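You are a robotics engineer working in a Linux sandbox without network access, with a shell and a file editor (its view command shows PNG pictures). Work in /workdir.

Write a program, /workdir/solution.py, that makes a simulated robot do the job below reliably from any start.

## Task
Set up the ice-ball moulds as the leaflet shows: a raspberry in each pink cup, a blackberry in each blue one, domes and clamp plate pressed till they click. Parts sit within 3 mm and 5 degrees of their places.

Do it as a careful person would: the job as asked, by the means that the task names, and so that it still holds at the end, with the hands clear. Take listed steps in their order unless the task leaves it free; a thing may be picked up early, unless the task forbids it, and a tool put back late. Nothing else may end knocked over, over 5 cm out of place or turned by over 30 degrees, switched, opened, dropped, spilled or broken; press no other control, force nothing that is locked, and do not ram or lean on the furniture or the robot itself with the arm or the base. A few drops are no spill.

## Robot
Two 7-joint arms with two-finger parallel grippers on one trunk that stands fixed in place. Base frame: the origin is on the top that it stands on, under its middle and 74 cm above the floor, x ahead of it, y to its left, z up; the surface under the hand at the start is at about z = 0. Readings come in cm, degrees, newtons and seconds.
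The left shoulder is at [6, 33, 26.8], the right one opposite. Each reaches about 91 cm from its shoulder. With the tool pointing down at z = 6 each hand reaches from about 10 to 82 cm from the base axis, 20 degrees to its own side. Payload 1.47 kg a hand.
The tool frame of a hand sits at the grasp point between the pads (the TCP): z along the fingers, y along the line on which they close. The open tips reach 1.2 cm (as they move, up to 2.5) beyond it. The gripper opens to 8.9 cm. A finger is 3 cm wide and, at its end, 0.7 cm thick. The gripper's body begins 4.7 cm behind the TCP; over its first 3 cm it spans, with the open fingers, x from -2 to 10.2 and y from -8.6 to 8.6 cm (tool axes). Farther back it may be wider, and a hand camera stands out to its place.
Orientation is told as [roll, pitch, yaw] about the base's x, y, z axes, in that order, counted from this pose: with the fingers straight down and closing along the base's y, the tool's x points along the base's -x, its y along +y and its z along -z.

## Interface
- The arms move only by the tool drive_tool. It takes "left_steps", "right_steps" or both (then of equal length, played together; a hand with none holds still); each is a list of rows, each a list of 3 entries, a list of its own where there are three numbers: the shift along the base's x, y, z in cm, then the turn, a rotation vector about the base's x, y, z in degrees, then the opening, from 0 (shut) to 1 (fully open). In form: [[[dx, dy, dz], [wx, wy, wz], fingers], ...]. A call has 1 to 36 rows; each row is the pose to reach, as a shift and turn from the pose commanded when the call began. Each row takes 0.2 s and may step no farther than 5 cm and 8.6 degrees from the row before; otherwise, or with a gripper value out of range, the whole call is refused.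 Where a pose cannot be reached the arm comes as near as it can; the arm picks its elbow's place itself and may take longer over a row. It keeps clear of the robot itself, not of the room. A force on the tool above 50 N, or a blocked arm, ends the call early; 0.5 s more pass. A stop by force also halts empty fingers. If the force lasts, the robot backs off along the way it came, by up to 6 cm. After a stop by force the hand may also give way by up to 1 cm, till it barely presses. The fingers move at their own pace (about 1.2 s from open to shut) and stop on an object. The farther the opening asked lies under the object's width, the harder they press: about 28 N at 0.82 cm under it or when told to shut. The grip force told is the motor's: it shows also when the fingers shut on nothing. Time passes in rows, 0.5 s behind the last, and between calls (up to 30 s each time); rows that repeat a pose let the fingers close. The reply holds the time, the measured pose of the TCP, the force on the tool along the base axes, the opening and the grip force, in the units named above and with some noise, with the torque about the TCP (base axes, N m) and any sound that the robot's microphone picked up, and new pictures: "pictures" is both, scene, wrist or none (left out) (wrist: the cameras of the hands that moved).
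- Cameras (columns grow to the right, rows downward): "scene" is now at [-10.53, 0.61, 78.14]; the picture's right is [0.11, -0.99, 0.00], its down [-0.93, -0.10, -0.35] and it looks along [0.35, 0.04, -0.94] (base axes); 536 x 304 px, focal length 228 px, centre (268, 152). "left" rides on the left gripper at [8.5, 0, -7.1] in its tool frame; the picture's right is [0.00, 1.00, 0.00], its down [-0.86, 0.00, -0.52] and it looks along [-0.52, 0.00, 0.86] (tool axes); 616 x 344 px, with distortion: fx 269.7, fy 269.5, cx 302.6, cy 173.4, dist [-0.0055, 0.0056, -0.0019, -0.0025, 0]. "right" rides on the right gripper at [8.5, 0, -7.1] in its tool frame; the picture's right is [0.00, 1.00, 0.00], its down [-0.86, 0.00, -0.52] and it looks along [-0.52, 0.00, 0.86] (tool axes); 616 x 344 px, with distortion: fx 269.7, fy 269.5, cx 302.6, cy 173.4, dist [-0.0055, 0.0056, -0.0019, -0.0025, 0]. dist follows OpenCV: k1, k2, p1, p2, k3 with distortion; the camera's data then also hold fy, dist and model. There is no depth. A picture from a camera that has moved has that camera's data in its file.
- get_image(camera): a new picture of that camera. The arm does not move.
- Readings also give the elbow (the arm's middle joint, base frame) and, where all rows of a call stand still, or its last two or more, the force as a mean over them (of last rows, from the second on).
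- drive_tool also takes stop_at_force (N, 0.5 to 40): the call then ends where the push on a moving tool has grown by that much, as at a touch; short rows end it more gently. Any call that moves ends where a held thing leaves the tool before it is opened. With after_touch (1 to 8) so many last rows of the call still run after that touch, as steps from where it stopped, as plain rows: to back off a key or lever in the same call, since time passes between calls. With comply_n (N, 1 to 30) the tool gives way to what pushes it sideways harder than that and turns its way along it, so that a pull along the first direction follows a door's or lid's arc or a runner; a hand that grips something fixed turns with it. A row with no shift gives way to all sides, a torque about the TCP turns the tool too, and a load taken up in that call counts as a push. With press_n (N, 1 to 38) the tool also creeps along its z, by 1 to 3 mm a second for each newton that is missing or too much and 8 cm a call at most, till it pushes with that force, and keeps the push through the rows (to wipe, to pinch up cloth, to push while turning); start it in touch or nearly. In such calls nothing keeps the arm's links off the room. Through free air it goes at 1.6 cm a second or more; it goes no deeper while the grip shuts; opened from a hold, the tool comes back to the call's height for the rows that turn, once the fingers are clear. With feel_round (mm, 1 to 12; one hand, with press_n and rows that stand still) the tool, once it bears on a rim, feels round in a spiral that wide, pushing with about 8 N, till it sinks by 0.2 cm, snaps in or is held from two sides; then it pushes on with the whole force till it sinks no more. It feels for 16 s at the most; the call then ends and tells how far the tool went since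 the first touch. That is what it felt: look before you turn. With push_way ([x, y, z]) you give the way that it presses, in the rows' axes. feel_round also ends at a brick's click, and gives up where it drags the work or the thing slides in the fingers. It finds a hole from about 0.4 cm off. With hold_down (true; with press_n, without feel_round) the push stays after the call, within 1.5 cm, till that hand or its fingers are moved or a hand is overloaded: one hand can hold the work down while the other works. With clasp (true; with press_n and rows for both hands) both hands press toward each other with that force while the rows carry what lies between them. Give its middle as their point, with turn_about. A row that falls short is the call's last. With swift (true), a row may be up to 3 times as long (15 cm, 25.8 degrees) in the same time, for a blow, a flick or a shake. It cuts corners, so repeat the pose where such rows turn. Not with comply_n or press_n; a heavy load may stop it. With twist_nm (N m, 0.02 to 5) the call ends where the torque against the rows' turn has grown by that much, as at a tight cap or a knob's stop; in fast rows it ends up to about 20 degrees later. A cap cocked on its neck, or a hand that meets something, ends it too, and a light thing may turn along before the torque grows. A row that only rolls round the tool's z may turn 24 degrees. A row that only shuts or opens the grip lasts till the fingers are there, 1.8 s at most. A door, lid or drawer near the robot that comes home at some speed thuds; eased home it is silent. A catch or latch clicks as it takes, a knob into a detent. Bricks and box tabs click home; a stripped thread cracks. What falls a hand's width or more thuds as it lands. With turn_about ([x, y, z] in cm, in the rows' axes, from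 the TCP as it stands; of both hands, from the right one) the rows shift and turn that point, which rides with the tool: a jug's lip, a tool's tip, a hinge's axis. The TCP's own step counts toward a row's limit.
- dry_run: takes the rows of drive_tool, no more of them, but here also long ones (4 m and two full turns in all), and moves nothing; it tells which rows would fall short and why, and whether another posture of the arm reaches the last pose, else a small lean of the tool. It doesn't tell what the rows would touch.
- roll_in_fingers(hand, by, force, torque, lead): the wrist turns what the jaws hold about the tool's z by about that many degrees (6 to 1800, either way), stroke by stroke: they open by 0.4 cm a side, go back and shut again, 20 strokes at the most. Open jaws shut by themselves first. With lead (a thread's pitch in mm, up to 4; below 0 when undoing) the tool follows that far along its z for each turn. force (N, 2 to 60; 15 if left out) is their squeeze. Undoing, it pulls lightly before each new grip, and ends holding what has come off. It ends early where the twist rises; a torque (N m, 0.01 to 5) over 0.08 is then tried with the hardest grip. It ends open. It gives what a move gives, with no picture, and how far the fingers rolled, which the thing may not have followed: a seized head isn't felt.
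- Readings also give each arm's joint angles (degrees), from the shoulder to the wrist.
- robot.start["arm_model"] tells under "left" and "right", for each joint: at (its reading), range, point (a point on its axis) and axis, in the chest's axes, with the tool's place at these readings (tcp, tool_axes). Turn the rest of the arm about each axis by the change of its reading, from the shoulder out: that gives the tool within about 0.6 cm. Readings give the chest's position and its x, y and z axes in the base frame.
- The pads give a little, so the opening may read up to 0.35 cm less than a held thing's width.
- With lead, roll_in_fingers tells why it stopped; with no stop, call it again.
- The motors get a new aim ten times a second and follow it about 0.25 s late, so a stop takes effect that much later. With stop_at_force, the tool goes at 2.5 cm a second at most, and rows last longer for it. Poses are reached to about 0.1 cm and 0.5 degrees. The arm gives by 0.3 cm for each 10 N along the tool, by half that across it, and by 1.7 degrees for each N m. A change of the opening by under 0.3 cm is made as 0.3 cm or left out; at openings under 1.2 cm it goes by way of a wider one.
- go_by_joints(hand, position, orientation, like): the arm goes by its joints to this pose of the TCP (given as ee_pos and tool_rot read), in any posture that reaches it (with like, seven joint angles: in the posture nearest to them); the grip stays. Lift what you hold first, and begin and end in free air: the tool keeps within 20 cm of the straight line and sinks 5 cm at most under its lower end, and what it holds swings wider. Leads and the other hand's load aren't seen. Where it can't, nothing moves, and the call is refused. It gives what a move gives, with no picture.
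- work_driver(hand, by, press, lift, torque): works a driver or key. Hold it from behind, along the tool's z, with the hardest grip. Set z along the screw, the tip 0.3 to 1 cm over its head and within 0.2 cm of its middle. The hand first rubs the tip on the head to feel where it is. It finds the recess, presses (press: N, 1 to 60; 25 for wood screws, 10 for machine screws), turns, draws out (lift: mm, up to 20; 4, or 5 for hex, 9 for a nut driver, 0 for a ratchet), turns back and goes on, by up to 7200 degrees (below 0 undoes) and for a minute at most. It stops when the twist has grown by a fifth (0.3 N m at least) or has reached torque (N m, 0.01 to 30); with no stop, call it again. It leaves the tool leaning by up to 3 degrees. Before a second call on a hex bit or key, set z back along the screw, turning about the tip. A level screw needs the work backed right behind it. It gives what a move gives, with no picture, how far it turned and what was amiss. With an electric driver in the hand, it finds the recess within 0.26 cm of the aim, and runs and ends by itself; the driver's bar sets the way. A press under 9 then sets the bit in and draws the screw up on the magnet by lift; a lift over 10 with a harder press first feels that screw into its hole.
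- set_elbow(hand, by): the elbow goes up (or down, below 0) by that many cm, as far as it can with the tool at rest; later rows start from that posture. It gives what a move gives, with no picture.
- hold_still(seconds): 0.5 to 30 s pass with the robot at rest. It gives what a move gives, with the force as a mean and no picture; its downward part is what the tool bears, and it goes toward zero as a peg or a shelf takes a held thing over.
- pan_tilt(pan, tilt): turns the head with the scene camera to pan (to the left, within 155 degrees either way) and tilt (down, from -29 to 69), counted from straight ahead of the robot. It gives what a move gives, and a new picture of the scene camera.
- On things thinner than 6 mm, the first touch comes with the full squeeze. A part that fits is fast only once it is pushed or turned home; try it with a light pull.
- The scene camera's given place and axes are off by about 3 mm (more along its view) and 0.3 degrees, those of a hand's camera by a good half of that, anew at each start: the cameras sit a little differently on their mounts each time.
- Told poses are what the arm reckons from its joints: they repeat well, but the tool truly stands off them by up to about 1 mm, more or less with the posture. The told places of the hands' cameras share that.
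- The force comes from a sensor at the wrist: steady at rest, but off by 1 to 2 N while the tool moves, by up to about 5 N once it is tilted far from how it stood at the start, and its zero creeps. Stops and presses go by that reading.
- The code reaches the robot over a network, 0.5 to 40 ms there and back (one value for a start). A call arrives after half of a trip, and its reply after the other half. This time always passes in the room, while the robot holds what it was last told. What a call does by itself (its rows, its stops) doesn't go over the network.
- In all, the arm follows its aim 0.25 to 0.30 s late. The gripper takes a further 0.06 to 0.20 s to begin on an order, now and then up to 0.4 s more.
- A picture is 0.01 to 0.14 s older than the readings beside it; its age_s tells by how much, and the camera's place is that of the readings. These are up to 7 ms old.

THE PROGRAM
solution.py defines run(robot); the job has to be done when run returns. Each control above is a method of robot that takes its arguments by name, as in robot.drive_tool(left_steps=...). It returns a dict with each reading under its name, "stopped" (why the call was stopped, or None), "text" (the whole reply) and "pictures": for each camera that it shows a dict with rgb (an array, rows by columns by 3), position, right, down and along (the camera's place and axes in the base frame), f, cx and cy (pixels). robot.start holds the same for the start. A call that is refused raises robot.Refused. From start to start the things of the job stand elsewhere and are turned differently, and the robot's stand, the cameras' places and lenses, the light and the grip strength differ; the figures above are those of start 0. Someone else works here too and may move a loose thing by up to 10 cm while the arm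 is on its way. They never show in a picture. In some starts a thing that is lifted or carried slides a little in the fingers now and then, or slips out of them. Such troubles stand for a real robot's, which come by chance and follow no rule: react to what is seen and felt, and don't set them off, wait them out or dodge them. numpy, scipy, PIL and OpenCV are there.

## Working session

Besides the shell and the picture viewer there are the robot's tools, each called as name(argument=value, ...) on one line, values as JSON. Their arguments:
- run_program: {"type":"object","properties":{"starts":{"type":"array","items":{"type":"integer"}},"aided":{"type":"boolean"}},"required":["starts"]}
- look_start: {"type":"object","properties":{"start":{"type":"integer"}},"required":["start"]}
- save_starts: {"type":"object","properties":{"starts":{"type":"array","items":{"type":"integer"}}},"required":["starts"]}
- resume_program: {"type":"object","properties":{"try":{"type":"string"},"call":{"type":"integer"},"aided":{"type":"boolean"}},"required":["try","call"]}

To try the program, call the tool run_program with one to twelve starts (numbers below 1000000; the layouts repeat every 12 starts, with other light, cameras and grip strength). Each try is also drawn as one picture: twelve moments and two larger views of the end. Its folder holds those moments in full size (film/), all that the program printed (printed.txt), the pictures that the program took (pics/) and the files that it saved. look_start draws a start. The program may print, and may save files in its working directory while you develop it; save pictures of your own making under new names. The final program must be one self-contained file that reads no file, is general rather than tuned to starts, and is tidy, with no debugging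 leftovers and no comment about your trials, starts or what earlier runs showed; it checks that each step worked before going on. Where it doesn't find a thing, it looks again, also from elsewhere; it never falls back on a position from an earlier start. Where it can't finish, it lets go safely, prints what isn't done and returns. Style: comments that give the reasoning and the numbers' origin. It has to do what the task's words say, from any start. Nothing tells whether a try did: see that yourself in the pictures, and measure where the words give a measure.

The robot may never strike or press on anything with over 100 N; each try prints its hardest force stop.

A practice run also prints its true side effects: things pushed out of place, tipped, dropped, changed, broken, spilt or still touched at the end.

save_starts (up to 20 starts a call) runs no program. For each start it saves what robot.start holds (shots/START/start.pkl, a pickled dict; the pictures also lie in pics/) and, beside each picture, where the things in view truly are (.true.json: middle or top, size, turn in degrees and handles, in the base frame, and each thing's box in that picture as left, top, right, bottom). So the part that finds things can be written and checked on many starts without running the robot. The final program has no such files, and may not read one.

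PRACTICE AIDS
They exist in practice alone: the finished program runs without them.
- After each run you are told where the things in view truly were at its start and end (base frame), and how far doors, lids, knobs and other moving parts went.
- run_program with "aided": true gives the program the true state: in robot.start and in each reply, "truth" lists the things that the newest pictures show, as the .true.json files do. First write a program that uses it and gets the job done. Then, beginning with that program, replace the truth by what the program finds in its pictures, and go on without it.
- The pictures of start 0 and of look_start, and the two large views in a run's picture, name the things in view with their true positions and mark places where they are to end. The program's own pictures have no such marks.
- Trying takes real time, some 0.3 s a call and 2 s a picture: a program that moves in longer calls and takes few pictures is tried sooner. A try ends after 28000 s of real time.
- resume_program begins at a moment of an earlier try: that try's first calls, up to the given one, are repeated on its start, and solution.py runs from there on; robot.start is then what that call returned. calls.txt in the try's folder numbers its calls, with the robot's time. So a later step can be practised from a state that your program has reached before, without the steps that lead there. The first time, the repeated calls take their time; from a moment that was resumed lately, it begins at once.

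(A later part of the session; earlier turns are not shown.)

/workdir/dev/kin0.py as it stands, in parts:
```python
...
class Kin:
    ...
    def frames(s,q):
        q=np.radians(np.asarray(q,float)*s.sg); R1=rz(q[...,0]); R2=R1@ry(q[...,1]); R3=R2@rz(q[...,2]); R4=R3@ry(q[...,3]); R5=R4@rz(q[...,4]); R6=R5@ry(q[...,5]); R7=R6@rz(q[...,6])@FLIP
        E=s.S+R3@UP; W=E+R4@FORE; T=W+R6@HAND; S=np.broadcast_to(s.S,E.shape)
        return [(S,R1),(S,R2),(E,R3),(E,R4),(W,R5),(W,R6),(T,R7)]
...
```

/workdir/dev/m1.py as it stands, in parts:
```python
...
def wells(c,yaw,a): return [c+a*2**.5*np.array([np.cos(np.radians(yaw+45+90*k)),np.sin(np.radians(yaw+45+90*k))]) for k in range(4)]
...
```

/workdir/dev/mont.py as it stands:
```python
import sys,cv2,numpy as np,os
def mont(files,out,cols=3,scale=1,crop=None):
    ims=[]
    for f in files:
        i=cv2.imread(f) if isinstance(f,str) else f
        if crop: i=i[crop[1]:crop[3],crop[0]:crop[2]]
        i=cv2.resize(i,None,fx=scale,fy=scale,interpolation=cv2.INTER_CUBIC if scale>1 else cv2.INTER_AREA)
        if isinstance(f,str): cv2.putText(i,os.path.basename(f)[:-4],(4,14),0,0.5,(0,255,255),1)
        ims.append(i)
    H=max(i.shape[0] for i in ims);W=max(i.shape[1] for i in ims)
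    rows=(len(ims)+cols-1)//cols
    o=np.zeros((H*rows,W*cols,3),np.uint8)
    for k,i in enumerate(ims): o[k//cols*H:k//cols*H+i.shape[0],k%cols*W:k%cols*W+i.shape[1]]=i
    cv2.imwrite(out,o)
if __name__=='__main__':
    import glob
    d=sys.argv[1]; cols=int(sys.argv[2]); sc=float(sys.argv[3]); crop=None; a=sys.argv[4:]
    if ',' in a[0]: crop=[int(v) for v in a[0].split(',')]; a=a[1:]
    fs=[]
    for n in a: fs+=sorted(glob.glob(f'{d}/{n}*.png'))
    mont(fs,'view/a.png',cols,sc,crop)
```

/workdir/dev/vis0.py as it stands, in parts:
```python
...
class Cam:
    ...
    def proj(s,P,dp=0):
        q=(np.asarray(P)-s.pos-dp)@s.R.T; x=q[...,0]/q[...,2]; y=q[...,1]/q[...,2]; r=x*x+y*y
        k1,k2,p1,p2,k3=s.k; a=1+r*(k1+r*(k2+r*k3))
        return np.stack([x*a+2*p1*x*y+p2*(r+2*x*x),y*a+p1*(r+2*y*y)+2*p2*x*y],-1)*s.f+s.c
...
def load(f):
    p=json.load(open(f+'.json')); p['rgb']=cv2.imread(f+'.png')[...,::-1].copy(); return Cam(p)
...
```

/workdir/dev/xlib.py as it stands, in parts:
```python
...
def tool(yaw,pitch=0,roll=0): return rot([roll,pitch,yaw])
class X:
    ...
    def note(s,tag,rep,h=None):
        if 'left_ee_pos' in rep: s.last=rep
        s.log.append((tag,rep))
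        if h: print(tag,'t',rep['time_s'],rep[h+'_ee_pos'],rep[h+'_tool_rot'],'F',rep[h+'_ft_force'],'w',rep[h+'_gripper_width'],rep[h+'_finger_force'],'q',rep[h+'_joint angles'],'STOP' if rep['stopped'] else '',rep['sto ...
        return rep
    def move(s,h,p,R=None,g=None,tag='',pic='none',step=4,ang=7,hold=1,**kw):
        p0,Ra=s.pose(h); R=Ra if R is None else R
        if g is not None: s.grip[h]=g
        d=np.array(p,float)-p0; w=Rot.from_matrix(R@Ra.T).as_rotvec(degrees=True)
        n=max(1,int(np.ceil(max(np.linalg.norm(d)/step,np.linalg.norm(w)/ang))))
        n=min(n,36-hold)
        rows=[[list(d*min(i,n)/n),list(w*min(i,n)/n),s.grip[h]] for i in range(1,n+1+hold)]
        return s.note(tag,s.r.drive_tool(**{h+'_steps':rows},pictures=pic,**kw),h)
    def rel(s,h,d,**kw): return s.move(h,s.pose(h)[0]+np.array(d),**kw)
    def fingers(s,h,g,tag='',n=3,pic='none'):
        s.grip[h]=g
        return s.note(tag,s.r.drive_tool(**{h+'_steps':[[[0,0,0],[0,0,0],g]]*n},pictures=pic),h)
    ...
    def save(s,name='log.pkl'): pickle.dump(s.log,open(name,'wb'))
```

run_program(starts=[2])

```text
start 2: the program ran to its end; ended at 61 s after 34 calls; force stops 0; side effects: none; picture: runs/005_start2/film.png
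truly, at the start (base frame, cm): white mould tray middle [23.9, 5.4, 3.5], turned -96.0 degrees; pink mould cup middle [17.5, 21.4, 1.8], turned 161.0 degrees; large raspberry middle [29.7, 45.4, 1.6], turned -68.0 degrees; pink mould cup middle [36.4, 30.9, 1.8], turned -80.0 degrees; large raspberry middle [31.6, 40.6, 1.6], turned -18.0 degrees; blue mould cup middle [20.7, 42.2, 1.8], turned -20.0 degrees; large blackberry middle [36.4, 42.5, 1.6], turned 32.0 degrees; blue mould cup middle [42.3, 17.8, 1.8], turned -123.0 degrees; large blackberry middle [34.5, 47.3, 1.6], turned 82.0 degrees; frosted dome middle [27.7, -8.9, 2.3], turned -86.0 degrees; frosted dome middle [29.6, -23.5, 2.3], turned 72.0 degrees; frosted dome middle [40.6, -20.1, 2.3], turned -94.0 degrees; frosted dome middle [38.9, -4.0, 2.3], turned -178.0 degrees; teal clamp plate middle [34.3, -39.7, 1.7], turned 116.0 degrees; leaflet middle [61.8, 14.8, 13.3], turned -102.0 degrees; square berry dish middle [33.0, 43.9, 0.5], turned -68.0 degrees
truly, at the end (base frame, cm): white mould tray middle [23.9, 5.4, 3.5], turned -96.0 degrees; pink mould cup middle [17.5, 21.4, 1.8], turned 161.0 degrees; pink mould cup middle [36.4, 30.9, 1.8], turned -80.0 degrees; blue mould cup middle [42.3, 17.8, 1.8], turned -123.0 degrees; frosted dome middle [27.7, -8.9, 2.3], turned -86.0 degrees; frosted dome middle [29.6, -23.5, 2.3], turned 72.0 degrees; frosted dome middle [40.6, -20.1, 2.3], turned -94.0 degrees; frosted dome middle [38.9, -4.0, 2.3], turned -178.0 degrees; teal clamp plate middle [34.3, -39.7, 1.7], turned 116.0 degrees; leaflet middle [61.8, 14.8, 13.3], turned -102.0 degrees; square berry dish middle [33.0, 43.9, 0.5], turned -68.0 degrees
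a dt 2.1 real 1.0 maxdq 31 err [ 1.2  0.1 -0.9 -0.1 -0.2 -0.1  0.2] [0.1 0.1 0. ] None []
b dt 4.2 real 1.8 maxdq 137 err [-2.1 -0.1  1.8  0.1  0.3 -0.1 -0.5] [-0. -0.  0.] None []
b2 dt 0.9 real 0.5 maxdq 7 err [-4.7 -0.1  4.3  0.2  0.7 -0.1 -0.5] [-0.  0. -0.] None []
b3 dt 1.1 real 0.5 maxdq 25 err [-2.3  0.   2.3  0.1  0.2 -0.1  0.1] [-0.   0.1 -0. ] None []
swivel dt 3.6 real 1.7 maxdq 150 err [ 3.4  3.6 -2.1  0.3 -3.8 -1.7  3.1] [ 0.  0. -0.] None []
swivel2 dt 3.3 real 1.8 maxdq 135 err [-2.7  1.8  2.1 -0.1  2.2 -0.4 -1.9] [ 0.  0. -0.] None []
c dt 3.0 real 1.4 maxdq 112 err [ 1.3 -0.2 -1.2  0.3 -0.3 -0.3  0.3] [ 0. -0. -0.] None []
d dt 2.7 real 1.3 maxdq 100 err [ 2.9 -0.1 -2.3  0.   1.1  0.2 -1.9] [-0. -0.  0.] None []
e dt 3.9 real 1.7 maxdq 159 err [ 4.6  0.1 -3.1  0.  -4.7 -0.6  4.5] [0.  0.1 0.1] None []
f dt 1.9 real 1.0 maxdq 59 err [ 0.9 -0.2 -0.7  0.1 -0.2  0.2  0.1] [ 0. -0.  0.] None []
solution.py:82: UserWarning: Gimbal lock detected. Setting third angle to zero since it is not possible to uniquely determine all angles.
  gj('right',[30,-10,0,100,0,0,0],'g')
g dt 4.1 real 2.0 maxdq 170 err [-3.3  0.2  3.3 -0.1  2.6 -0.2 -2. ] [0.  0.1 0.1] None []
h dt 2.8 real 1.4 maxdq 70 err [ 0.4  0.1 -0.2  0.  -0.1 -0.1  0.1] [ 0.   0.1 -0. ] None []
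l dt 3.2 real 1.6 maxdq 124 err [ 0.  -0.1 -0.1  0.1  0.1 -0.2  0.1] [ 0.  0. -0.] None []
l dt 2.1 real 1.0 maxdq 70 err [ 0.   0.1  0.  -0.2  0.9  0.4 -0.8] [0. 0. 0.] None []
l dt 1.6 real 0.7 maxdq 40 err [ 0.6 -0.2 -0.3 -0.1  0.3  0.4 -0.7] [-0.   0.1  0.1] None []
l dt 4.0 real 2.0 maxdq 171 err [-0.7  0.1  1.4 -0.3  5.5  0.4 -4.4] [-0.  0.  0.] None []
l dt 1.3 real 0.6 maxdq 30 err [ 3.4  0.1  0.7 -0.2  7.2 -0.1 -7.5] [ 0. -0.  0.] None []
h dt 2.7 real 1.3 maxdq 60 err [-1.6  0.   1.3  0.1  0.5 -0.1 -0.6] [ 0.1 -0.   0. ] None []
h dt 1.9 real 1.0 maxdq 58 err [ 0.8  0.2 -1.  -0.1  0.2  0.1 -0.4] [ 0.  -0.1 -0. ] None []
h dt 3.9 real 2.0 maxdq 162 err [ 1.8  0.  -1.8  0.  -0.2 -0.1  0.2] [ 0.   0.1 -0. ] None []
```

```bash
cd /workdir; cat > dev/m5.py <<'E'
import sys; sys.path.insert(0,'dev')
from xlib import *
from vis0 import *
from mont import mont
exec(open('dev/kin0.py').read())
st=pickle.load(open('shots/2/start.pkl','rb')); K={h:Kin(st,h) for h in('left','right')}
log=pickle.load(open('runs/005_start2/log.pkl','rb'))
LINKS=[(0,[(0,0,-9,5.2),(0,0,-4,5.4),(0,0,0,5.6)]),
(1,[(0,5,0,5.6),(0,9,0,5.2),(0,9,6,5),(0,5,11,5),(0,0,15,5),(0,0,20,5)]),
(2,[(0,0,-6,4.8),(3,0,-3,4.8),(0,0,0,5)]),
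(3,[(0,-4,0,5),(0,-8,0,4.6),(-4,-7,5,4.6),(-7.75,-3,10,4.6),(-7.75,0,15,4.4),(-7.75,0,20,4.2)]),
(4,[(0,0,-10,4.2),(0,2,-5,4),(0,3,0,4)]),
(5,[(0,-2,0,4.4),(-4,-1,0,4.4),(-7.6,0,1,4.4),(-7.6,0,6,4.2)]),
(6,[(0,0,-13,4),(0,0,-8,4),(9,0,-7.6,2.2),(0,0,0,1)])]
ims=[]; last=None
for t,r in log:
    if 'time_s' in r: last=r
    for cn,p in r['pictures'].items():
        c=Cam(p); sc=1.7 if cn=='scene' else 1.48
        im=cv2.resize(c.rgb[...,::-1],None,fx=sc,fy=sc,interpolation=cv2.INTER_CUBIC)
        for h in K:
            if h==cn: continue
            F=K[h].frames(last[h+'_joint angles'])
            for k,L in LINKS:
                for s in L:
                    P=F[k][0]+F[k][1]@(np.array(s[:3])+([5.25*0,0,0])); z=(P-c.pos)@c.R[2]
                    if z>8:
                        d=(P-c.pos)/np.linalg.norm(P-c.pos); e=np.cross(d,[0,0,1.]); e/=np.linalg.norm(e); a=np.linspace(0,6.28,30)[:,None]
                        cv2.polylines(im,[np.int32(c.proj(P+s[3]*(np.cos(a)*e+np.sin(a)*np.cross(d,e)))*sc)],True,[(0,0,255),(0,200,0),(255,0,0),(0,160,255),(255,0,255),(200,200,0),(0,0,0)][k],1)
        ims.append(im)
print(len(ims))
mont([ims[i] for i in map(int,sys.argv[1:])],'view/a.png',2)
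E
python3 dev/m5.py 0 2 7 8 9 10 12 13
```

```text
14
```

View /workdir/view/a.png

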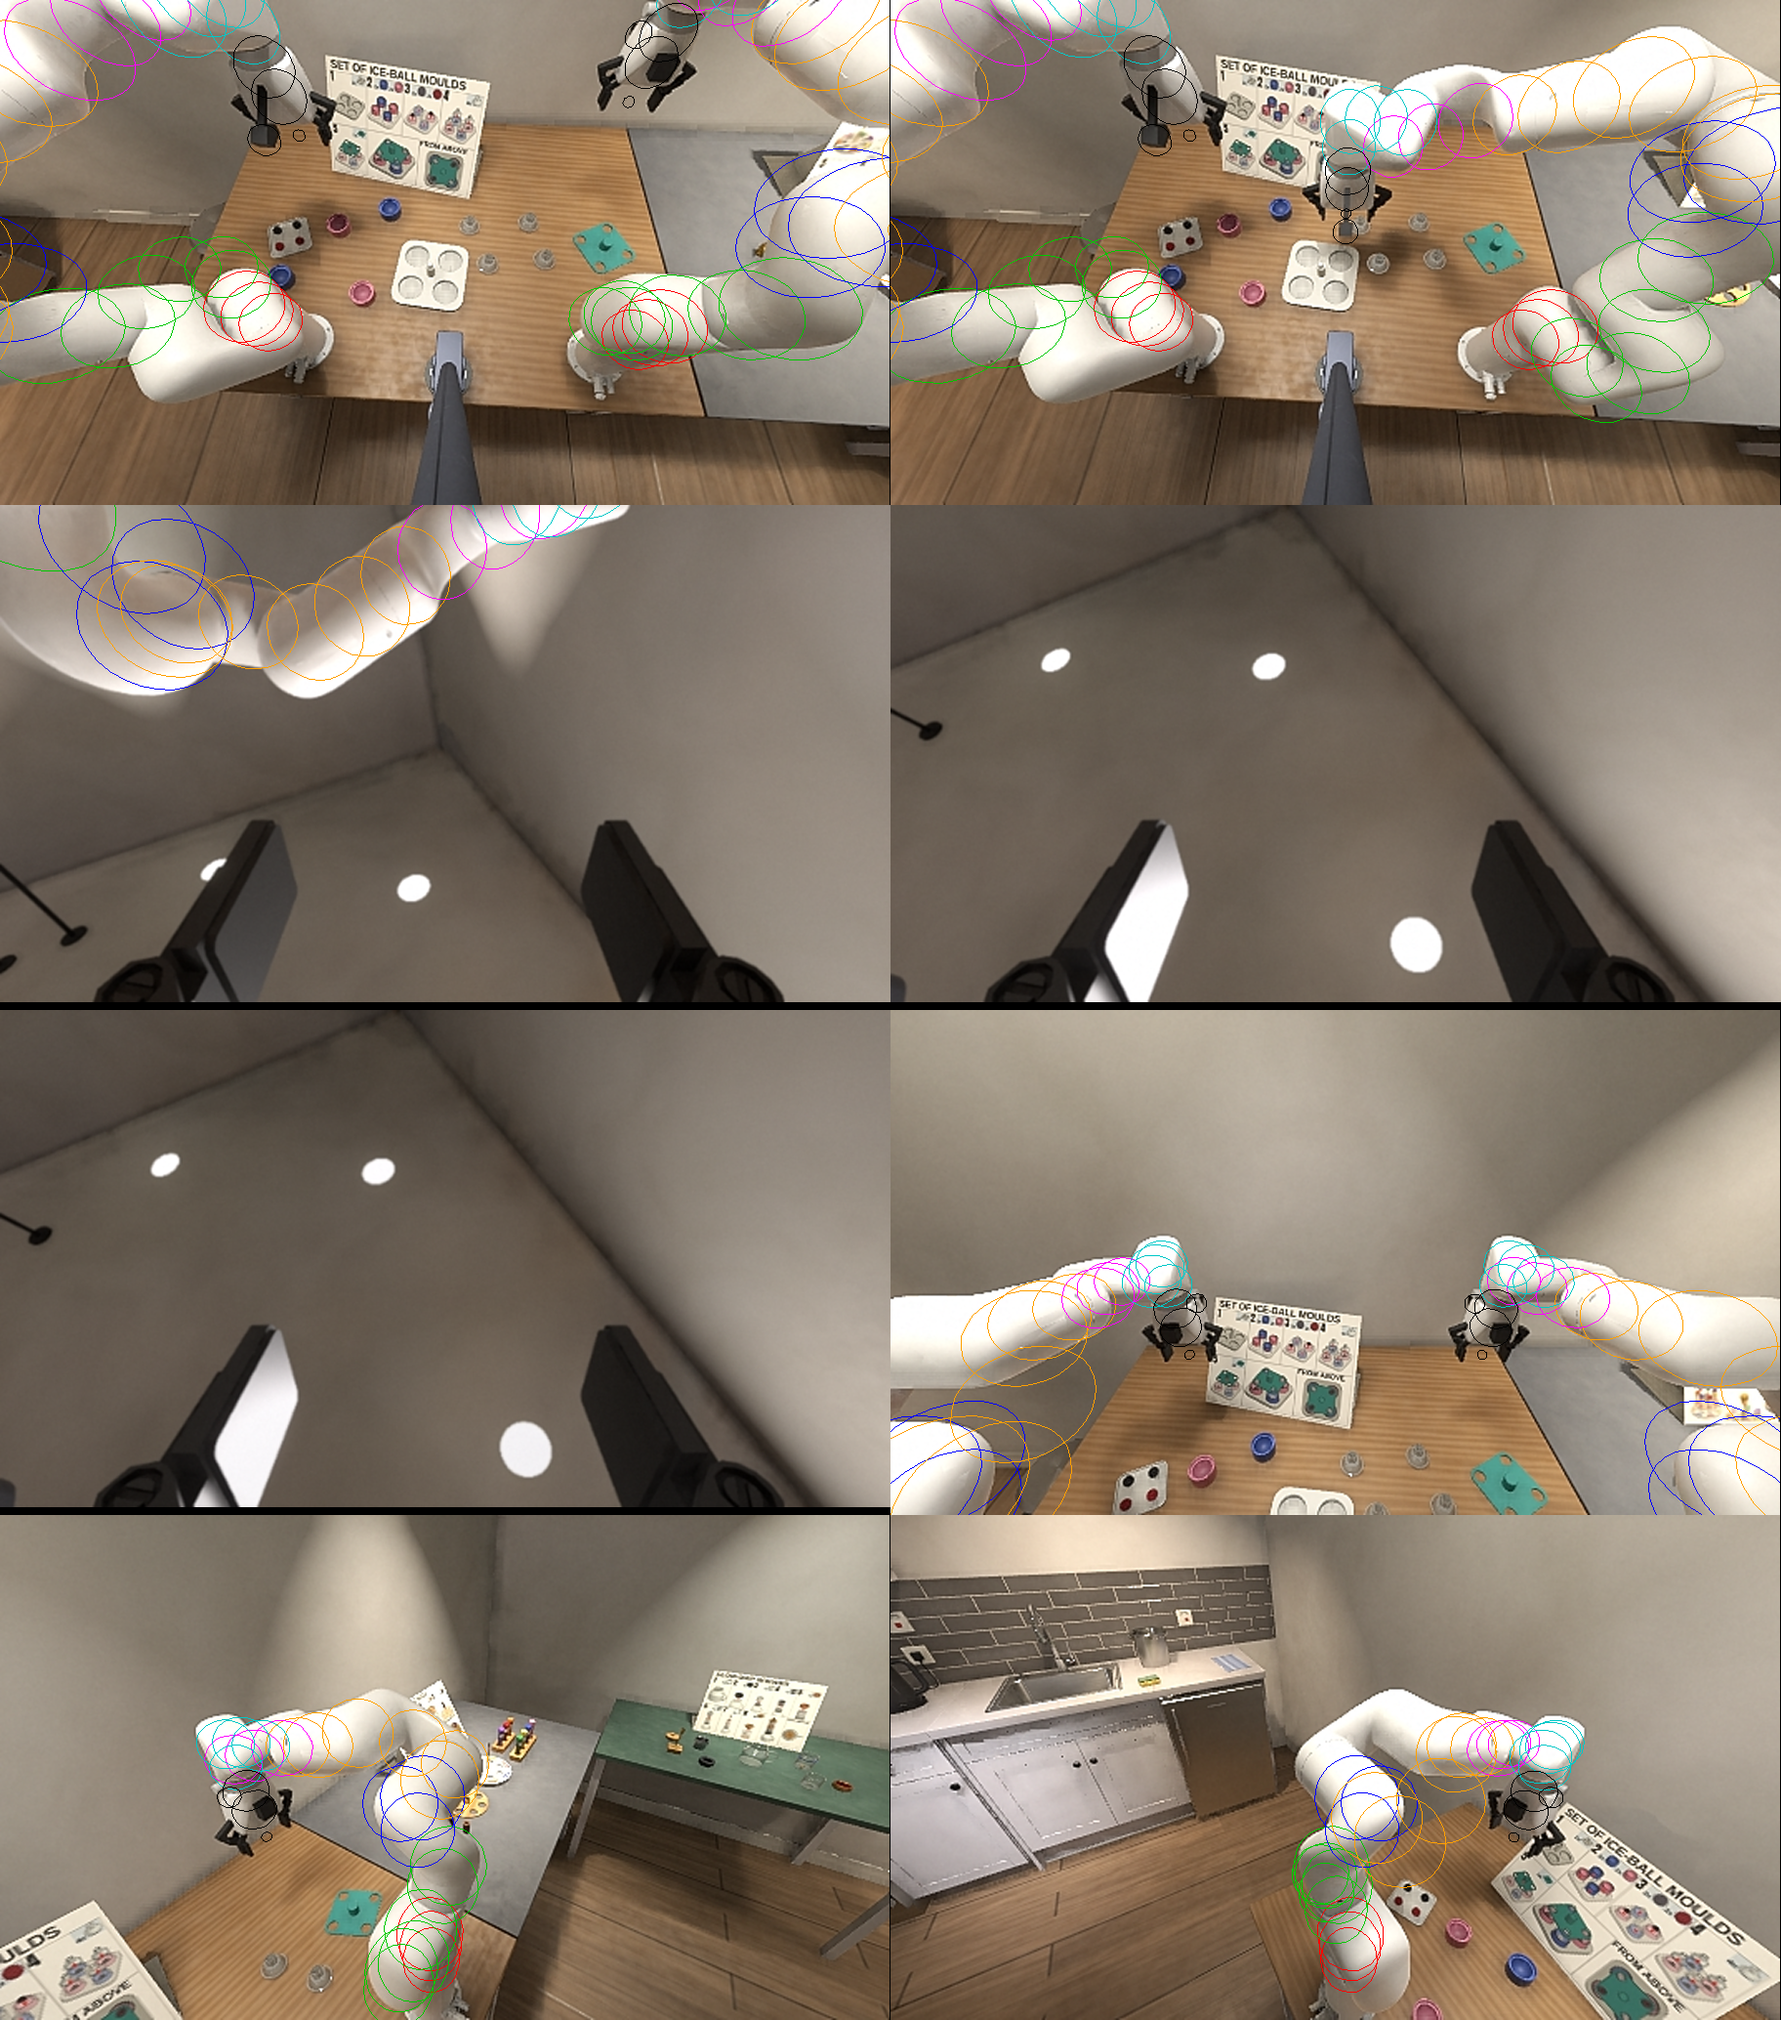

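```bash
cd /workdir; python3 - <<'E'
s=open('dev/m5.py').read()
a=s.index('LINKS=['); b=s.index('ims=[]')
s=s[:a]+'''LINKS=[(0,[(0,0,-9,4.8),(0,0,-4,5),(0,0,0,5.2)]),
(1,[(0,7,0,5),(0,8,6,4.8),(0,7,12,4.8),(0,2,15,4.8),(0,0,19,4.8)]),
(2,[(-5.25,0,-7,4.6),(-3,0,-3,4.6),(0,0,0,4.8)]),
(3,[(0,-7,0,4.6),(-4,-7,4,4.6),(-7.75,-6,8,4.6),(-7.75,-1,11,4.6),(-7.75,0,15,4.4),(-7.75,0,20,4.2)]),
(4,[(0,0,-11,4.2),(0,-4,-8,3.8),(0,-6,-4,3.5),(0,-5,0,3.8)]),
(5,[(0,0,0,4.2),(-4,1,-2,4.2),(-7.6,0,-3,4.2),(-7.6,0,3,4.2),(-7.6,0,8,4.)]),
(6,[(0,0,-13,4),(0,0,-8,4),(9,0,-7.6,2.2),(0,0,0,1)])]
'''+s[b:]
s=s.replace('([5.25*0,0,0]))','0)*[1,K[h].sg[0],1]').replace('F[k][1]@(np.array(s[:3])+0)*[1,K[h].sg[0],1]','F[k][1]@(np.array(s[:3])*[1,K[h].sg[0],1])').replace('sc=1.7 if','sc=1.4 if')
open('dev/m5.py','w').write(s)
E
python3 dev/m5.py 1 2 10 13
```

```text
14
```

View /workdir/view/a.png

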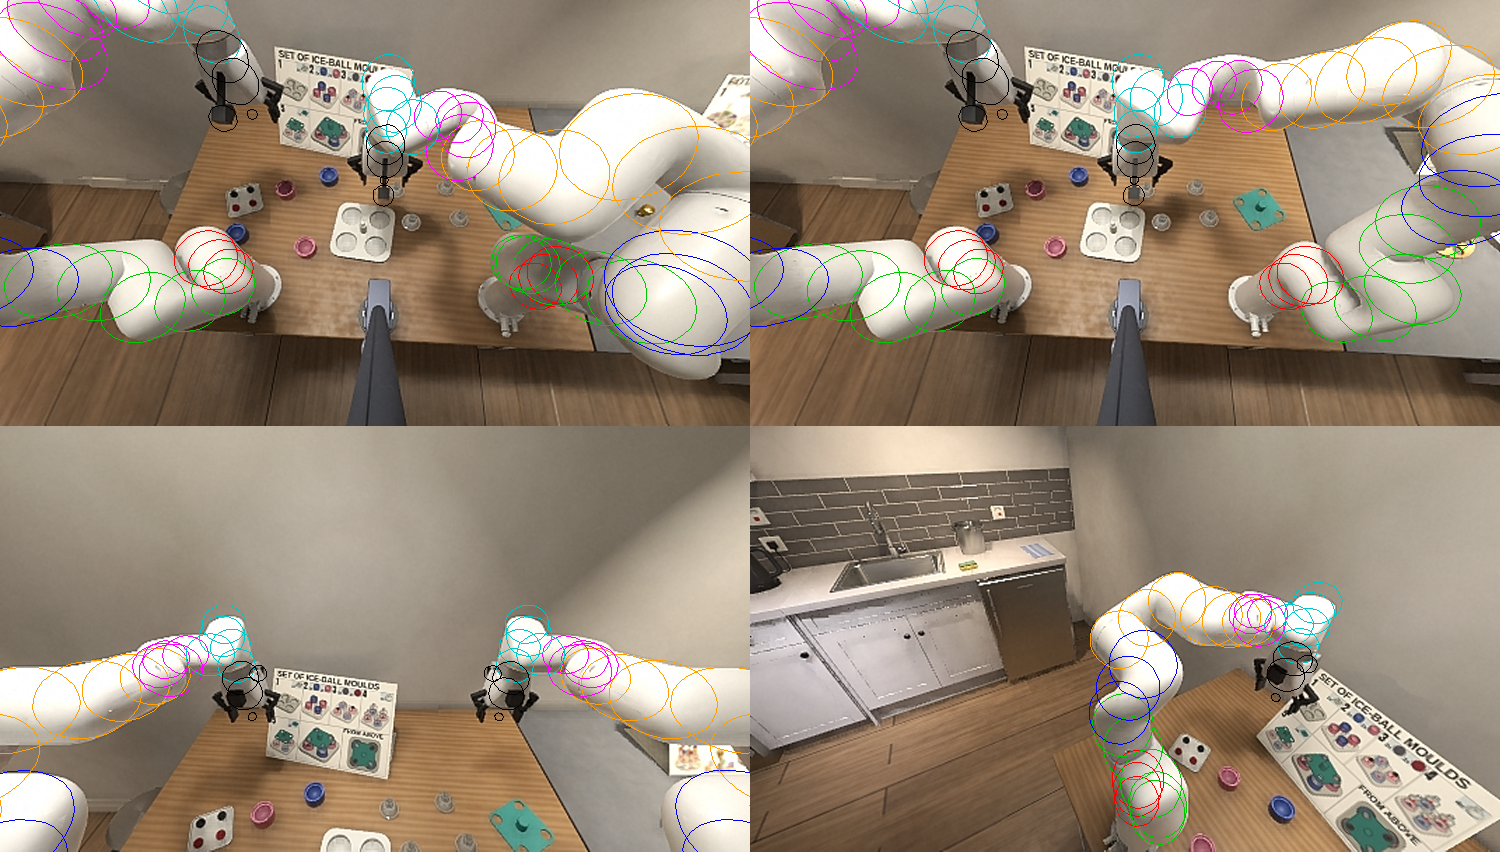

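```bash
cd /workdir; sed -i "s/,'q',rep\[h+'_joint angles'\],'STOP' if rep\['stopped'\] else ''//; s/\[ (k,v) for k,v in rep.items() if 'sound' in k or 'heard' in k\]/[l for l in rep['text'].split(chr(10)) if not l.startswith(('left_','right_','chest','head','time','left joints','right joints'))] or ''/" dev/xlib.py
cat > dev/e4.py <<'E'
def run(robot):
    x=X(robot); W=8.88
    def tr(name):
        r=x.log[-1][1]
        for t in r.get('truth',[]):
            if name in t['name'] and np.hypot(t['centre'][0]-23.9,t['centre'][1]-5.4)<9: print('    ',t['name'],t['centre'],t['yaw'],t['tilt'],t['foot_top_z'])
    c=np.array([23.9,5.4]); wells=[c+6.08*np.array([np.cos(a),np.sin(a)]) for a in np.radians(-96+45+90*np.arange(4))]
    yaws=[-51,39,-51,39]
    try:
        x.move('right',[34,-35,25],tool(0))
        for k,p in enumerate([[17.5,21.4],[20.7,42.2],[36.4,30.9],[42.3,17.8]]):
            if k==1: continue
            x.move('left',p+[13],tool(-40),g=.82); x.move('left',p+[3.5],pic='wrist' if k==0 else 'none')
            x.fingers('left',0,tag='grip cup',pic='wrist' if k==0 else 'none'); x.rel('left',[0,0,10])
            x.move('left',[*wells[k],13],tool(-51 if k%2==0 else -6),pic='wrist'); x.move('left',[*wells[k],5.6],pic='wrist' if k==0 else 'none')
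            x.move('left',[*wells[k],3.6],tag='cup down',stop_at_force=4,step=.2,pic='wrist'); tr('cup')
            x.fingers('left',.78); x.rel('left',[0,0,10],pic='wrist'); tr('cup')
        for k,p,ws in [(0,[29.7,45.4],[2.5,2.4,2.3,2.2,2.15]),(2,[31.6,40.6],[2.1,2.05]),(3,[36.4,42.5],[2.0,1.9])]:
            x.move('left',p+[13],tool(-23),g=.42); x.move('left',p+[3.4],pic='wrist')
            for w in ws:
                x.fingers('left',3/W); x.fingers('left',w/W,tag='berry %g'%w,n=5)
            x.rel('left',[0,0,10],tag='lift',pic='wrist')
            x.move('left',[*wells[k],13],tool(-51 if k%2==0 else -6),tag='over'); x.move('left',[*wells[k],8],pic='wrist')
            x.move('left',[*wells[k],3.9],tag='berry down',stop_at_force=2.5,step=.2,pic='wrist'); tr('berry')
            x.rel('left',[0,0,.3]); x.fingers('left',2.7/W,tag='open'); x.rel('left',[0,0,9],pic='wrist'); tr('berry')
        x.move('left',[33,40,25],tool(0))
        for k,p,off in [(0,[27.7,-8.9],0),(2,[29.6,-23.5],.15),(3,[38.9,-4.0],.3)]:
            x.move('right',p+[15],tool(0),g=.5); x.move('right',p+[5.4]); x.fingers('right',0,tag='grip dome'); x.rel('right',[0,0,10])
            x.move('right',[wells[k][0]+off,wells[k][1],15],pic='wrist'); x.move('right',[wells[k][0]+off,wells[k][1],10.2],pic='wrist')
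            for f,d in ((3,2.5),(8,1),(8,1),(8,1),(8,1)):
                r=x.rel('right',[0,0,-d],tag='dome down',stop_at_force=f,step=.1,pic='wrist'); tr('dome')
                if 'click' in r['text']: break
            x.fingers('right',.5); x.rel('right',[0,0,7],pic='wrist'); tr('dome')
        p=[34.3,-39.7]
        x.move('right',p+[15],tool(26),g=.5); x.move('right',p+[3.6]); x.fingers('right',0,tag='grip plate'); x.rel('right',[0,0,12],pic='wrist')
        x.move('right',[*c,16],tool(-6),pic='wrist'); x.move('right',[*c,13],pic='wrist')
        for f,d in ((3,3.5),(8,1),(8,1),(8,1),(8,1)):
            r=x.rel('right',[0,0,-d],tag='plate down',stop_at_force=f,step=.1,pic='wrist'); tr('plate')
            if 'click' in r['text']: break
        x.fingers('right',.5); x.rel('right',[0,0,7],pic='wrist'); tr('')
    finally:
        x.save()
E
cat dev/xlib.py dev/e4.py > solution.py
```

```text
(no output)
```

run_program(starts=[2], aided=true)

```text
start 2: the program ran to its end; ended at 246 s after 126 calls; force stops 1, the hardest at 82 N; side effects: im berry2 broken; picture: runs/006_start2/film.png
truly, at the start (base frame, cm): white mould tray middle [23.9, 5.4, 3.5], turned -96.0 degrees; pink mould cup middle [17.5, 21.4, 1.8], turned 161.0 degrees; large raspberry middle [29.7, 45.4, 1.6], turned -68.0 degrees; pink mould cup middle [36.4, 30.9, 1.8], turned -80.0 degrees; large raspberry middle [31.6, 40.6, 1.6], turned -18.0 degrees; blue mould cup middle [20.7, 42.2, 1.8], turned -20.0 degrees; large blackberry middle [36.4, 42.5, 1.6], turned 32.0 degrees; blue mould cup middle [42.3, 17.8, 1.8], turned -123.0 degrees; large blackberry middle [34.5, 47.3, 1.6], turned 82.0 degrees; frosted dome middle [27.7, -8.9, 2.3], turned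 -86.0 degrees; frosted dome middle [29.6, -23.5, 2.3], turned 72.0 degrees; frosted dome middle [40.6, -20.1, 2.3], turned -94.0 degrees; frosted dome middle [38.9, -4.0, 2.3], turned -178.0 degrees; teal clamp plate middle [34.3, -39.7, 1.7], turned 116.0 degrees; leaflet middle [61.8, 14.8, 13.3], turned -102.0 degrees; square berry dish middle [33.0, 43.9, 0.5], turned -68.0 degrees
truly, at the end (base frame, cm): white mould tray middle [24.0, 5.3, 3.5], turned -96.0 degrees; pink mould cup middle [17.5, 21.4, 1.8], turned 161.0 degrees; large raspberry middle [28.0, 0.6, 1.6], turned -95.0 degrees; pink mould cup middle [39.2, -3.6, 6.4], turned -84.0 degrees; large raspberry middle [19.6, 1.5, 4.5], turned -41.0 degrees; blue mould cup middle [20.7, 42.2, 1.8], turned -20.0 degrees; large blackberry middle [19.3, 1.6, 2.2], turned 55.0 degrees; blue mould cup middle [19.3, 1.5, 2.2], turned -88.0 degrees; frosted dome middle [28.0, 0.6, 2.9], turned -86.0 degrees; frosted dome middle [23.5, -25.2, 2.3], turned 72.0 degrees; frosted dome middle [40.6, -20.1, 2.3], turned -94.0 degrees; frosted dome middle [39.0, -3.9, 2.3], turned -178.0 degrees; teal clamp plate middle [24.1, 5.3, 7.8], turned 84.0 degrees; square berry dish middle [33.0, 43.9, 0.5], turned -67.0 degrees; leaflet middle [61.8, 14.8, 13.3], turned -102.0 degrees
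the commanded pose now lies on the row's line, as far along as the tool got"]
     teal clamp plate [24.0, 5.3, 8.5] 84.0 0 [6.8, 10.2]
plate down t 238.9 [23.93, 5.43, 9.73] [0.1, -0.1, -6.0] F [-1.7, -0.9, 6.6] w 2.79 28.4  ['stops so far: 1, the hardest at 82 N']
     teal clamp plate [24.1, 5.3, 7.8] 84.0 0 [6.1, 9.5]
plate down t 240.4 [23.93, 5.42, 9.74] [0.1, -0.1, -6.0] F [-0.3, 0.1, 0.6] w 2.79 28.0 stopped in row 5 (right hand): the force on the tool changed by as much as was asked; the commanded pose now lies on the row's line, as far along as the tool got ['stops so far: 1, the hardest at 82 N', "stopped in row 5 (right hand): the force on the tool changed by as much as was asked; the commanded pose now lies on the row's line, as far along as the tool got"]
     teal clamp plate [24.1, 5.3, 7.8] 84.0 0 [6.1, 9.5]
plate down t 242.1 [23.93, 5.41, 9.74] [0.1, -0.1, -6.0] F [-0.3, -0.6, 1.3] w 2.79 27.9 stopped in row 6 (right hand): the force on the tool changed by as much as was asked; the commanded pose now lies on the row's line, as far along as the tool got ['stops so far: 1, the hardest at 82 N', "stopped in row 6 (right hand): the force on the tool changed by as much as was asked; the commanded pose now lies on the row's line, as far along as the tool got"]
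     teal clamp plate [24.1, 5.3, 7.8] 84.0 0 [6.1, 9.5]
plate down t 243.6 [23.94, 5.41, 9.74] [0.1, -0.1, -6.0] F [-0.3, -0.3, 1.2] w 2.79 28.0 stopped in row 5 (right hand): the force on the tool changed by as much as was asked; the commanded pose now lies on the row's line, as far along as the tool got ['stops so far: 1, the hardest at 82 N', "stopped in row 5 (right hand): the force on the tool changed by as much as was asked; the commanded pose now lies on the row's line, as far along as the tool got"]
     teal clamp plate [24.1, 5.3, 7.8] 84.0 0 [6.1, 9.5]
 t 245.2 [23.94, 5.41, 9.74] [0.1, -0.1, -6.0] F [0.1, 0.0, 0.3] w 4.47 0.1  ['stops so far: 1, the hardest at 82 N']
 t 246.3 [23.96, 5.34, 16.73] [0.1, -0.1, -6.0] F [-0.3, -0.1, 0.3] w 4.47 0.1  ['stops so far: 1, the hardest at 82 N']
     white mould tray [24.0, 5.3, 3.5] -96.0 0 [0.0, 7.1]
     large raspberry [28.0, 0.6, 1.6] -95.0 0 [0.4, 2.7]
     large raspberry [19.6, 1.5, 4.5] -41.0 0 [3.4, 5.7]
     large blackberry [19.3, 1.6, 2.2] 55.0 0 [1.1, 3.4]
     blue mould cup [19.3, 1.5, 2.2] -88.0 0 [0.4, 4.0]
     frosted dome [28.0, 0.6, 2.9] -86.0 0 [0.6, 5.2]
     teal clamp plate [24.1, 5.3, 7.8] 84.0 0 [6.1, 9.5]
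```

```bash
cd /workdir; sed -E "s/; the commanded pose now.*//; s/\['stops so far[^]]*\]//; s/the force on the tool changed by as much as was asked/touch/; s/\] \[[-0-9., ]*\] F/] F/" runs/006_start2/printed.txt | cut -c1-150 | sed -n '2,85p'
```

```text
 t 4.8 [21.75, 23.14, 17.85] F [-0.2, -0.1, -0.2] w 7.29 0.0  ["left hand out of reach, approached as far as the arm can: row 7 (row 7: the arm would 
 t 5.8 [20.26, 22.55, 12.69] F [-0.3, 0.0, 0.0] w 7.29 0.2  ["left hand out of reach, approached as far as the arm can: row 2 (row 2: the arm would me
grip cup t 8.0 [20.26, 22.56, 12.69] F [-0.3, -0.1, 0.0] w 0.0 22.4  
 t 8.7 [20.22, 22.51, 15.33] F [-0.1, -0.2, -0.2] w 0.0 22.6  ["left hand out of reach, approached as far as the arm can: row 1 (row 1: the arm would 
 t 10.7 [27.75, 0.67, 12.97] F [0.0, 0.1, -0.1] w 0.0 22.5  
 t 11.9 [27.74, 0.75, 5.61] F [-0.4, 0.1, -0.1] w 0.0 23.4  
cup down t 14.9 [27.68, 0.66, 3.65] F [0.0, 0.0, 0.0] w 0.0 23.0  
 t 17.0 [27.68, 0.66, 3.65] F [0.0, -0.2, 0.1] w 6.93 0.1  
 t 18.4 [27.67, 0.65, 13.67] F [0.0, 0.1, 0.0] w 6.93 0.1  
 t 20.9 [36.42, 30.84, 12.92] F [-0.1, -0.3, -0.2] w 7.32 0.1  
 t 22.2 [36.39, 30.93, 3.5] F [0.0, 0.0, 0.2] w 7.32 0.0  
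grip cup t 24.0 [36.39, 30.93, 3.52] F [0.1, 0.2, 0.6] w 5.76 27.0  
 t 25.4 [36.38, 30.95, 13.52] F [0.1, -0.1, -0.6] w 5.76 26.8  
 t 27.5 [20.01, 10.12, 13.0] F [0.1, -0.2, -0.5] w 5.76 26.7  
 t 28.7 [20.17, 10.09, 5.63] F [0.1, 0.1, -0.6] w 5.76 27.0  
cup down t 31.0 [20.1, 10.11, 4.35] F [0.0, -0.2, -0.5] w 5.76 26.9 stopped in row 9 (left hand): touch
     pink mould cup [20.1, 10.1, 2.6] -90.0 0 [0.8, 4.4]
 t 32.4 [20.1, 10.11, 4.34] F [0.0, 0.0, 0.0] w 6.96 0.0  
 t 33.7 [20.06, 10.13, 14.35] F [-0.1, -0.1, 0.1] w 6.96 0.1  
     pink mould cup [20.1, 10.1, 2.2] -90.0 0 [0.4, 4.0]
 t 35.7 [42.39, 17.88, 12.97] F [-0.2, -0.4, 0.0] w 7.29 0.1  
 t 37.0 [42.26, 17.73, 3.52] F [-0.1, -0.3, 0.0] w 7.29 0.1  
grip cup t 38.8 [42.26, 17.76, 3.55] F [-0.1, 0.3, 0.9] w 5.76 27.0  
 t 40.1 [42.24, 17.77, 13.52] F [0.2, -0.4, -0.6] w 5.76 27.6  
 t 42.6 [19.16, 1.55, 12.99] F [0.3, -0.1, -0.5] w 5.76 27.4  
 t 43.8 [19.19, 1.55, 5.58] F [0.0, -0.2, -0.3] w 5.76 27.6  
cup down t 46.4 [19.16, 1.61, 3.93] F [-0.1, 0.0, 0.9] w 5.76 27.5 stopped in row 10 (left hand): touch
     pink mould cup [20.1, 10.1, 2.2] -90.0 0 [0.4, 4.0]
     blue mould cup [19.2, 1.7, 2.2] -88.0 0 [0.4, 4.0]
 t 48.0 [19.16, 1.61, 3.93] F [0.3, 0.0, 0.1] w 6.99 0.0  
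 t 49.3 [19.21, 1.58, 13.96] F [0.1, -0.2, -0.4] w 6.99 0.1  
     pink mould cup [20.1, 10.1, 2.2] -90.0 0 [0.4, 4.0]
     blue mould cup [19.2, 1.7, 2.2] -88.0 0 [0.4, 4.0]
 t 52.5 [29.69, 45.44, 12.97] F [0.2, 0.2, -0.1] w 3.69 0.1  
 t 54.1 [29.74, 45.25, 3.34] F [0.1, -0.2, 0.0] w 3.69 0.1  
 t 55.6 [29.75, 45.24, 3.35] F [0.1, -0.1, 0.0] w 3.0 0.1  
berry 2.5 t 57.9 [29.75, 45.24, 3.35] F [0.4, 0.2, -0.1] w 2.49 0.0  
 t 59.4 [29.75, 45.24, 3.35] F [0.4, -0.1, 0.1] w 2.97 0.1  
berry 2.4 t 61.3 [29.75, 45.24, 3.35] F [0.3, 0.4, -0.2] w 2.4 0.1  
 t 62.8 [29.75, 45.24, 3.35] F [0.3, -0.1, 0.0] w 2.97 0.0  
berry 2.3 t 64.9 [29.75, 45.24, 3.35] F [0.3, 0.0, 0.0] w 2.28 0.1  
 t 66.6 [29.75, 45.24, 3.35] F [0.4, 0.4, 0.1] w 2.97 0.2  
berry 2.2 t 68.5 [29.75, 45.24, 3.36] F [0.0, -0.3, 0.6] w 2.19 0.4  
 t 70.0 [29.75, 45.24, 3.36] F [-0.1, -0.2, -0.2] w 3.0 0.0  
berry 2.15 t 72.1 [29.75, 45.24, 3.36] F [0.1, 0.0, 0.2] w 2.19 2.0  
lift t 73.7 [29.69, 45.35, 13.41] F [0.2, 0.0, 0.4] w 2.19 2.1  
over t 76.9 [27.71, 0.65, 13.02] F [0.3, 0.0, -0.1] w 2.19 1.8  
 t 78.0 [27.77, 0.7, 8.01] F [-0.1, -0.3, 0.2] w 2.19 1.5  
berry down t 83.0 [27.74, 0.67, 3.82] F [0.4, -0.1, 0.1] w 2.19 1.6  
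     large raspberry [27.6, 0.8, 2.0] -96.0 0 [0.8, 3.1]
 t 83.9 [27.72, 0.64, 4.14] F [0.2, 0.2, 0.0] w 2.19 1.3  
open t 85.3 [27.72, 0.63, 4.14] F [0.2, 0.1, 0.0] w 2.64 0.0  
 t 86.6 [27.73, 0.72, 13.21] F [0.0, -0.1, -0.1] w 2.64 0.2  
     large raspberry [27.6, 0.8, 1.6] -96.0 0 [0.4, 2.7]
 t 90.3 [31.67, 40.51, 12.97] F [0.0, -0.2, 0.0] w 3.75 0.1  
 t 92.5 [31.5, 40.63, 3.41] F [0.3, -0.1, -0.2] w 3.75 0.1  
 t 94.0 [31.5, 40.63, 3.41] F [0.3, -0.3, -0.1] w 2.97 0.0  
berry 2.1 t 96.0 [31.5, 40.63, 3.4] F [0.2, -0.4, -0.2] w 2.16 2.3  
 t 97.5 [31.5, 40.63, 3.4] F [0.2, -0.3, 0.0] w 3.03 0.1  
berry 2.05 t 99.3 [31.51, 40.63, 3.4] F [0.3, -0.1, -0.1] w 2.16 2.3  
lift t 100.6 [31.48, 40.62, 13.35] F [0.1, -0.1, -0.3] w 2.16 2.1  
over t 103.2 [20.09, 10.16, 13.04] F [0.3, -0.1, 0.3] w 2.16 2.2  
 t 104.3 [20.1, 10.15, 7.97] F [0.4, -0.2, 0.3] w 2.16 3.2  
berry down t 107.5 [20.07, 10.09, 5.82] F [0.3, -0.2, -0.1] w 2.16 2.6 stopped in row 13 (left hand): touch
     large raspberry [20.1, 10.0, 3.9] -45.0 0 [2.8, 5.1]
 t 108.5 [20.02, 10.1, 6.15] F [0.1, 0.0, 0.0] w 2.16 2.0  
open t 110.0 [20.02, 10.1, 6.14] F [0.2, 0.0, 0.0] w 2.73 0.1  
 t 111.4 [20.02, 10.19, 15.14] F [0.3, -0.1, -0.2] w 2.73 0.1  
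     large raspberry [27.6, 0.8, 1.6] -96.0 0 [0.4, 2.7]
     large raspberry [20.0, 10.1, 2.3] -41.0 0 [1.1, 3.4]
 t 114.2 [36.42, 42.51, 13.0] F [0.2, 0.1, 0.1] w 3.72 0.1  
 t 115.5 [36.35, 42.41, 3.36] F [0.1, -0.2, 0.0] w 3.72 0.0  
 t 116.9 [36.4, 42.4, 3.38] F [0.0, -0.3, 0.0] w 3.0 0.0  
berry 2 t 118.6 [36.4, 42.4, 3.4] F [0.1, -0.5, 0.4] w 2.13 1.9  
 t 120.0 [36.4, 42.4, 3.39] F [0.0, -0.1, -0.2] w 3.0 0.0  
berry 1.9 t 121.9 [36.4, 42.4, 3.4] F [0.2, -0.1, 0.1] w 2.07 4.2  
lift t 123.3 [36.41, 42.43, 13.44] F [0.4, -0.2, 0.0] w 2.07 4.0  
over t 126.4 [19.09, 1.57, 12.94] F [0.4, -0.3, -0.1] w 2.07 4.0  
 t 127.6 [19.23, 1.61, 8.04] F [0.4, 0.2, 0.0] w 2.07 3.9  
berry down t 130.8 [19.25, 1.53, 5.86] F [-0.1, 0.1, 0.8] w 2.07 4.0 stopped in row 13 (left hand): touch
     large raspberry [27.6, 0.8, 1.6] -96.0 0 [0.4, 2.7]
     large raspberry [20.0, 10.1, 2.3] -41.0 0 [1.1, 3.4]
     large blackberry [19.2, 1.6, 4.0] 51.0 0 [2.8, 5.1]
 t 131.7 [19.26, 1.54, 6.17] F [0.4, -0.1, -0.3] w 2.07 3.8  
```

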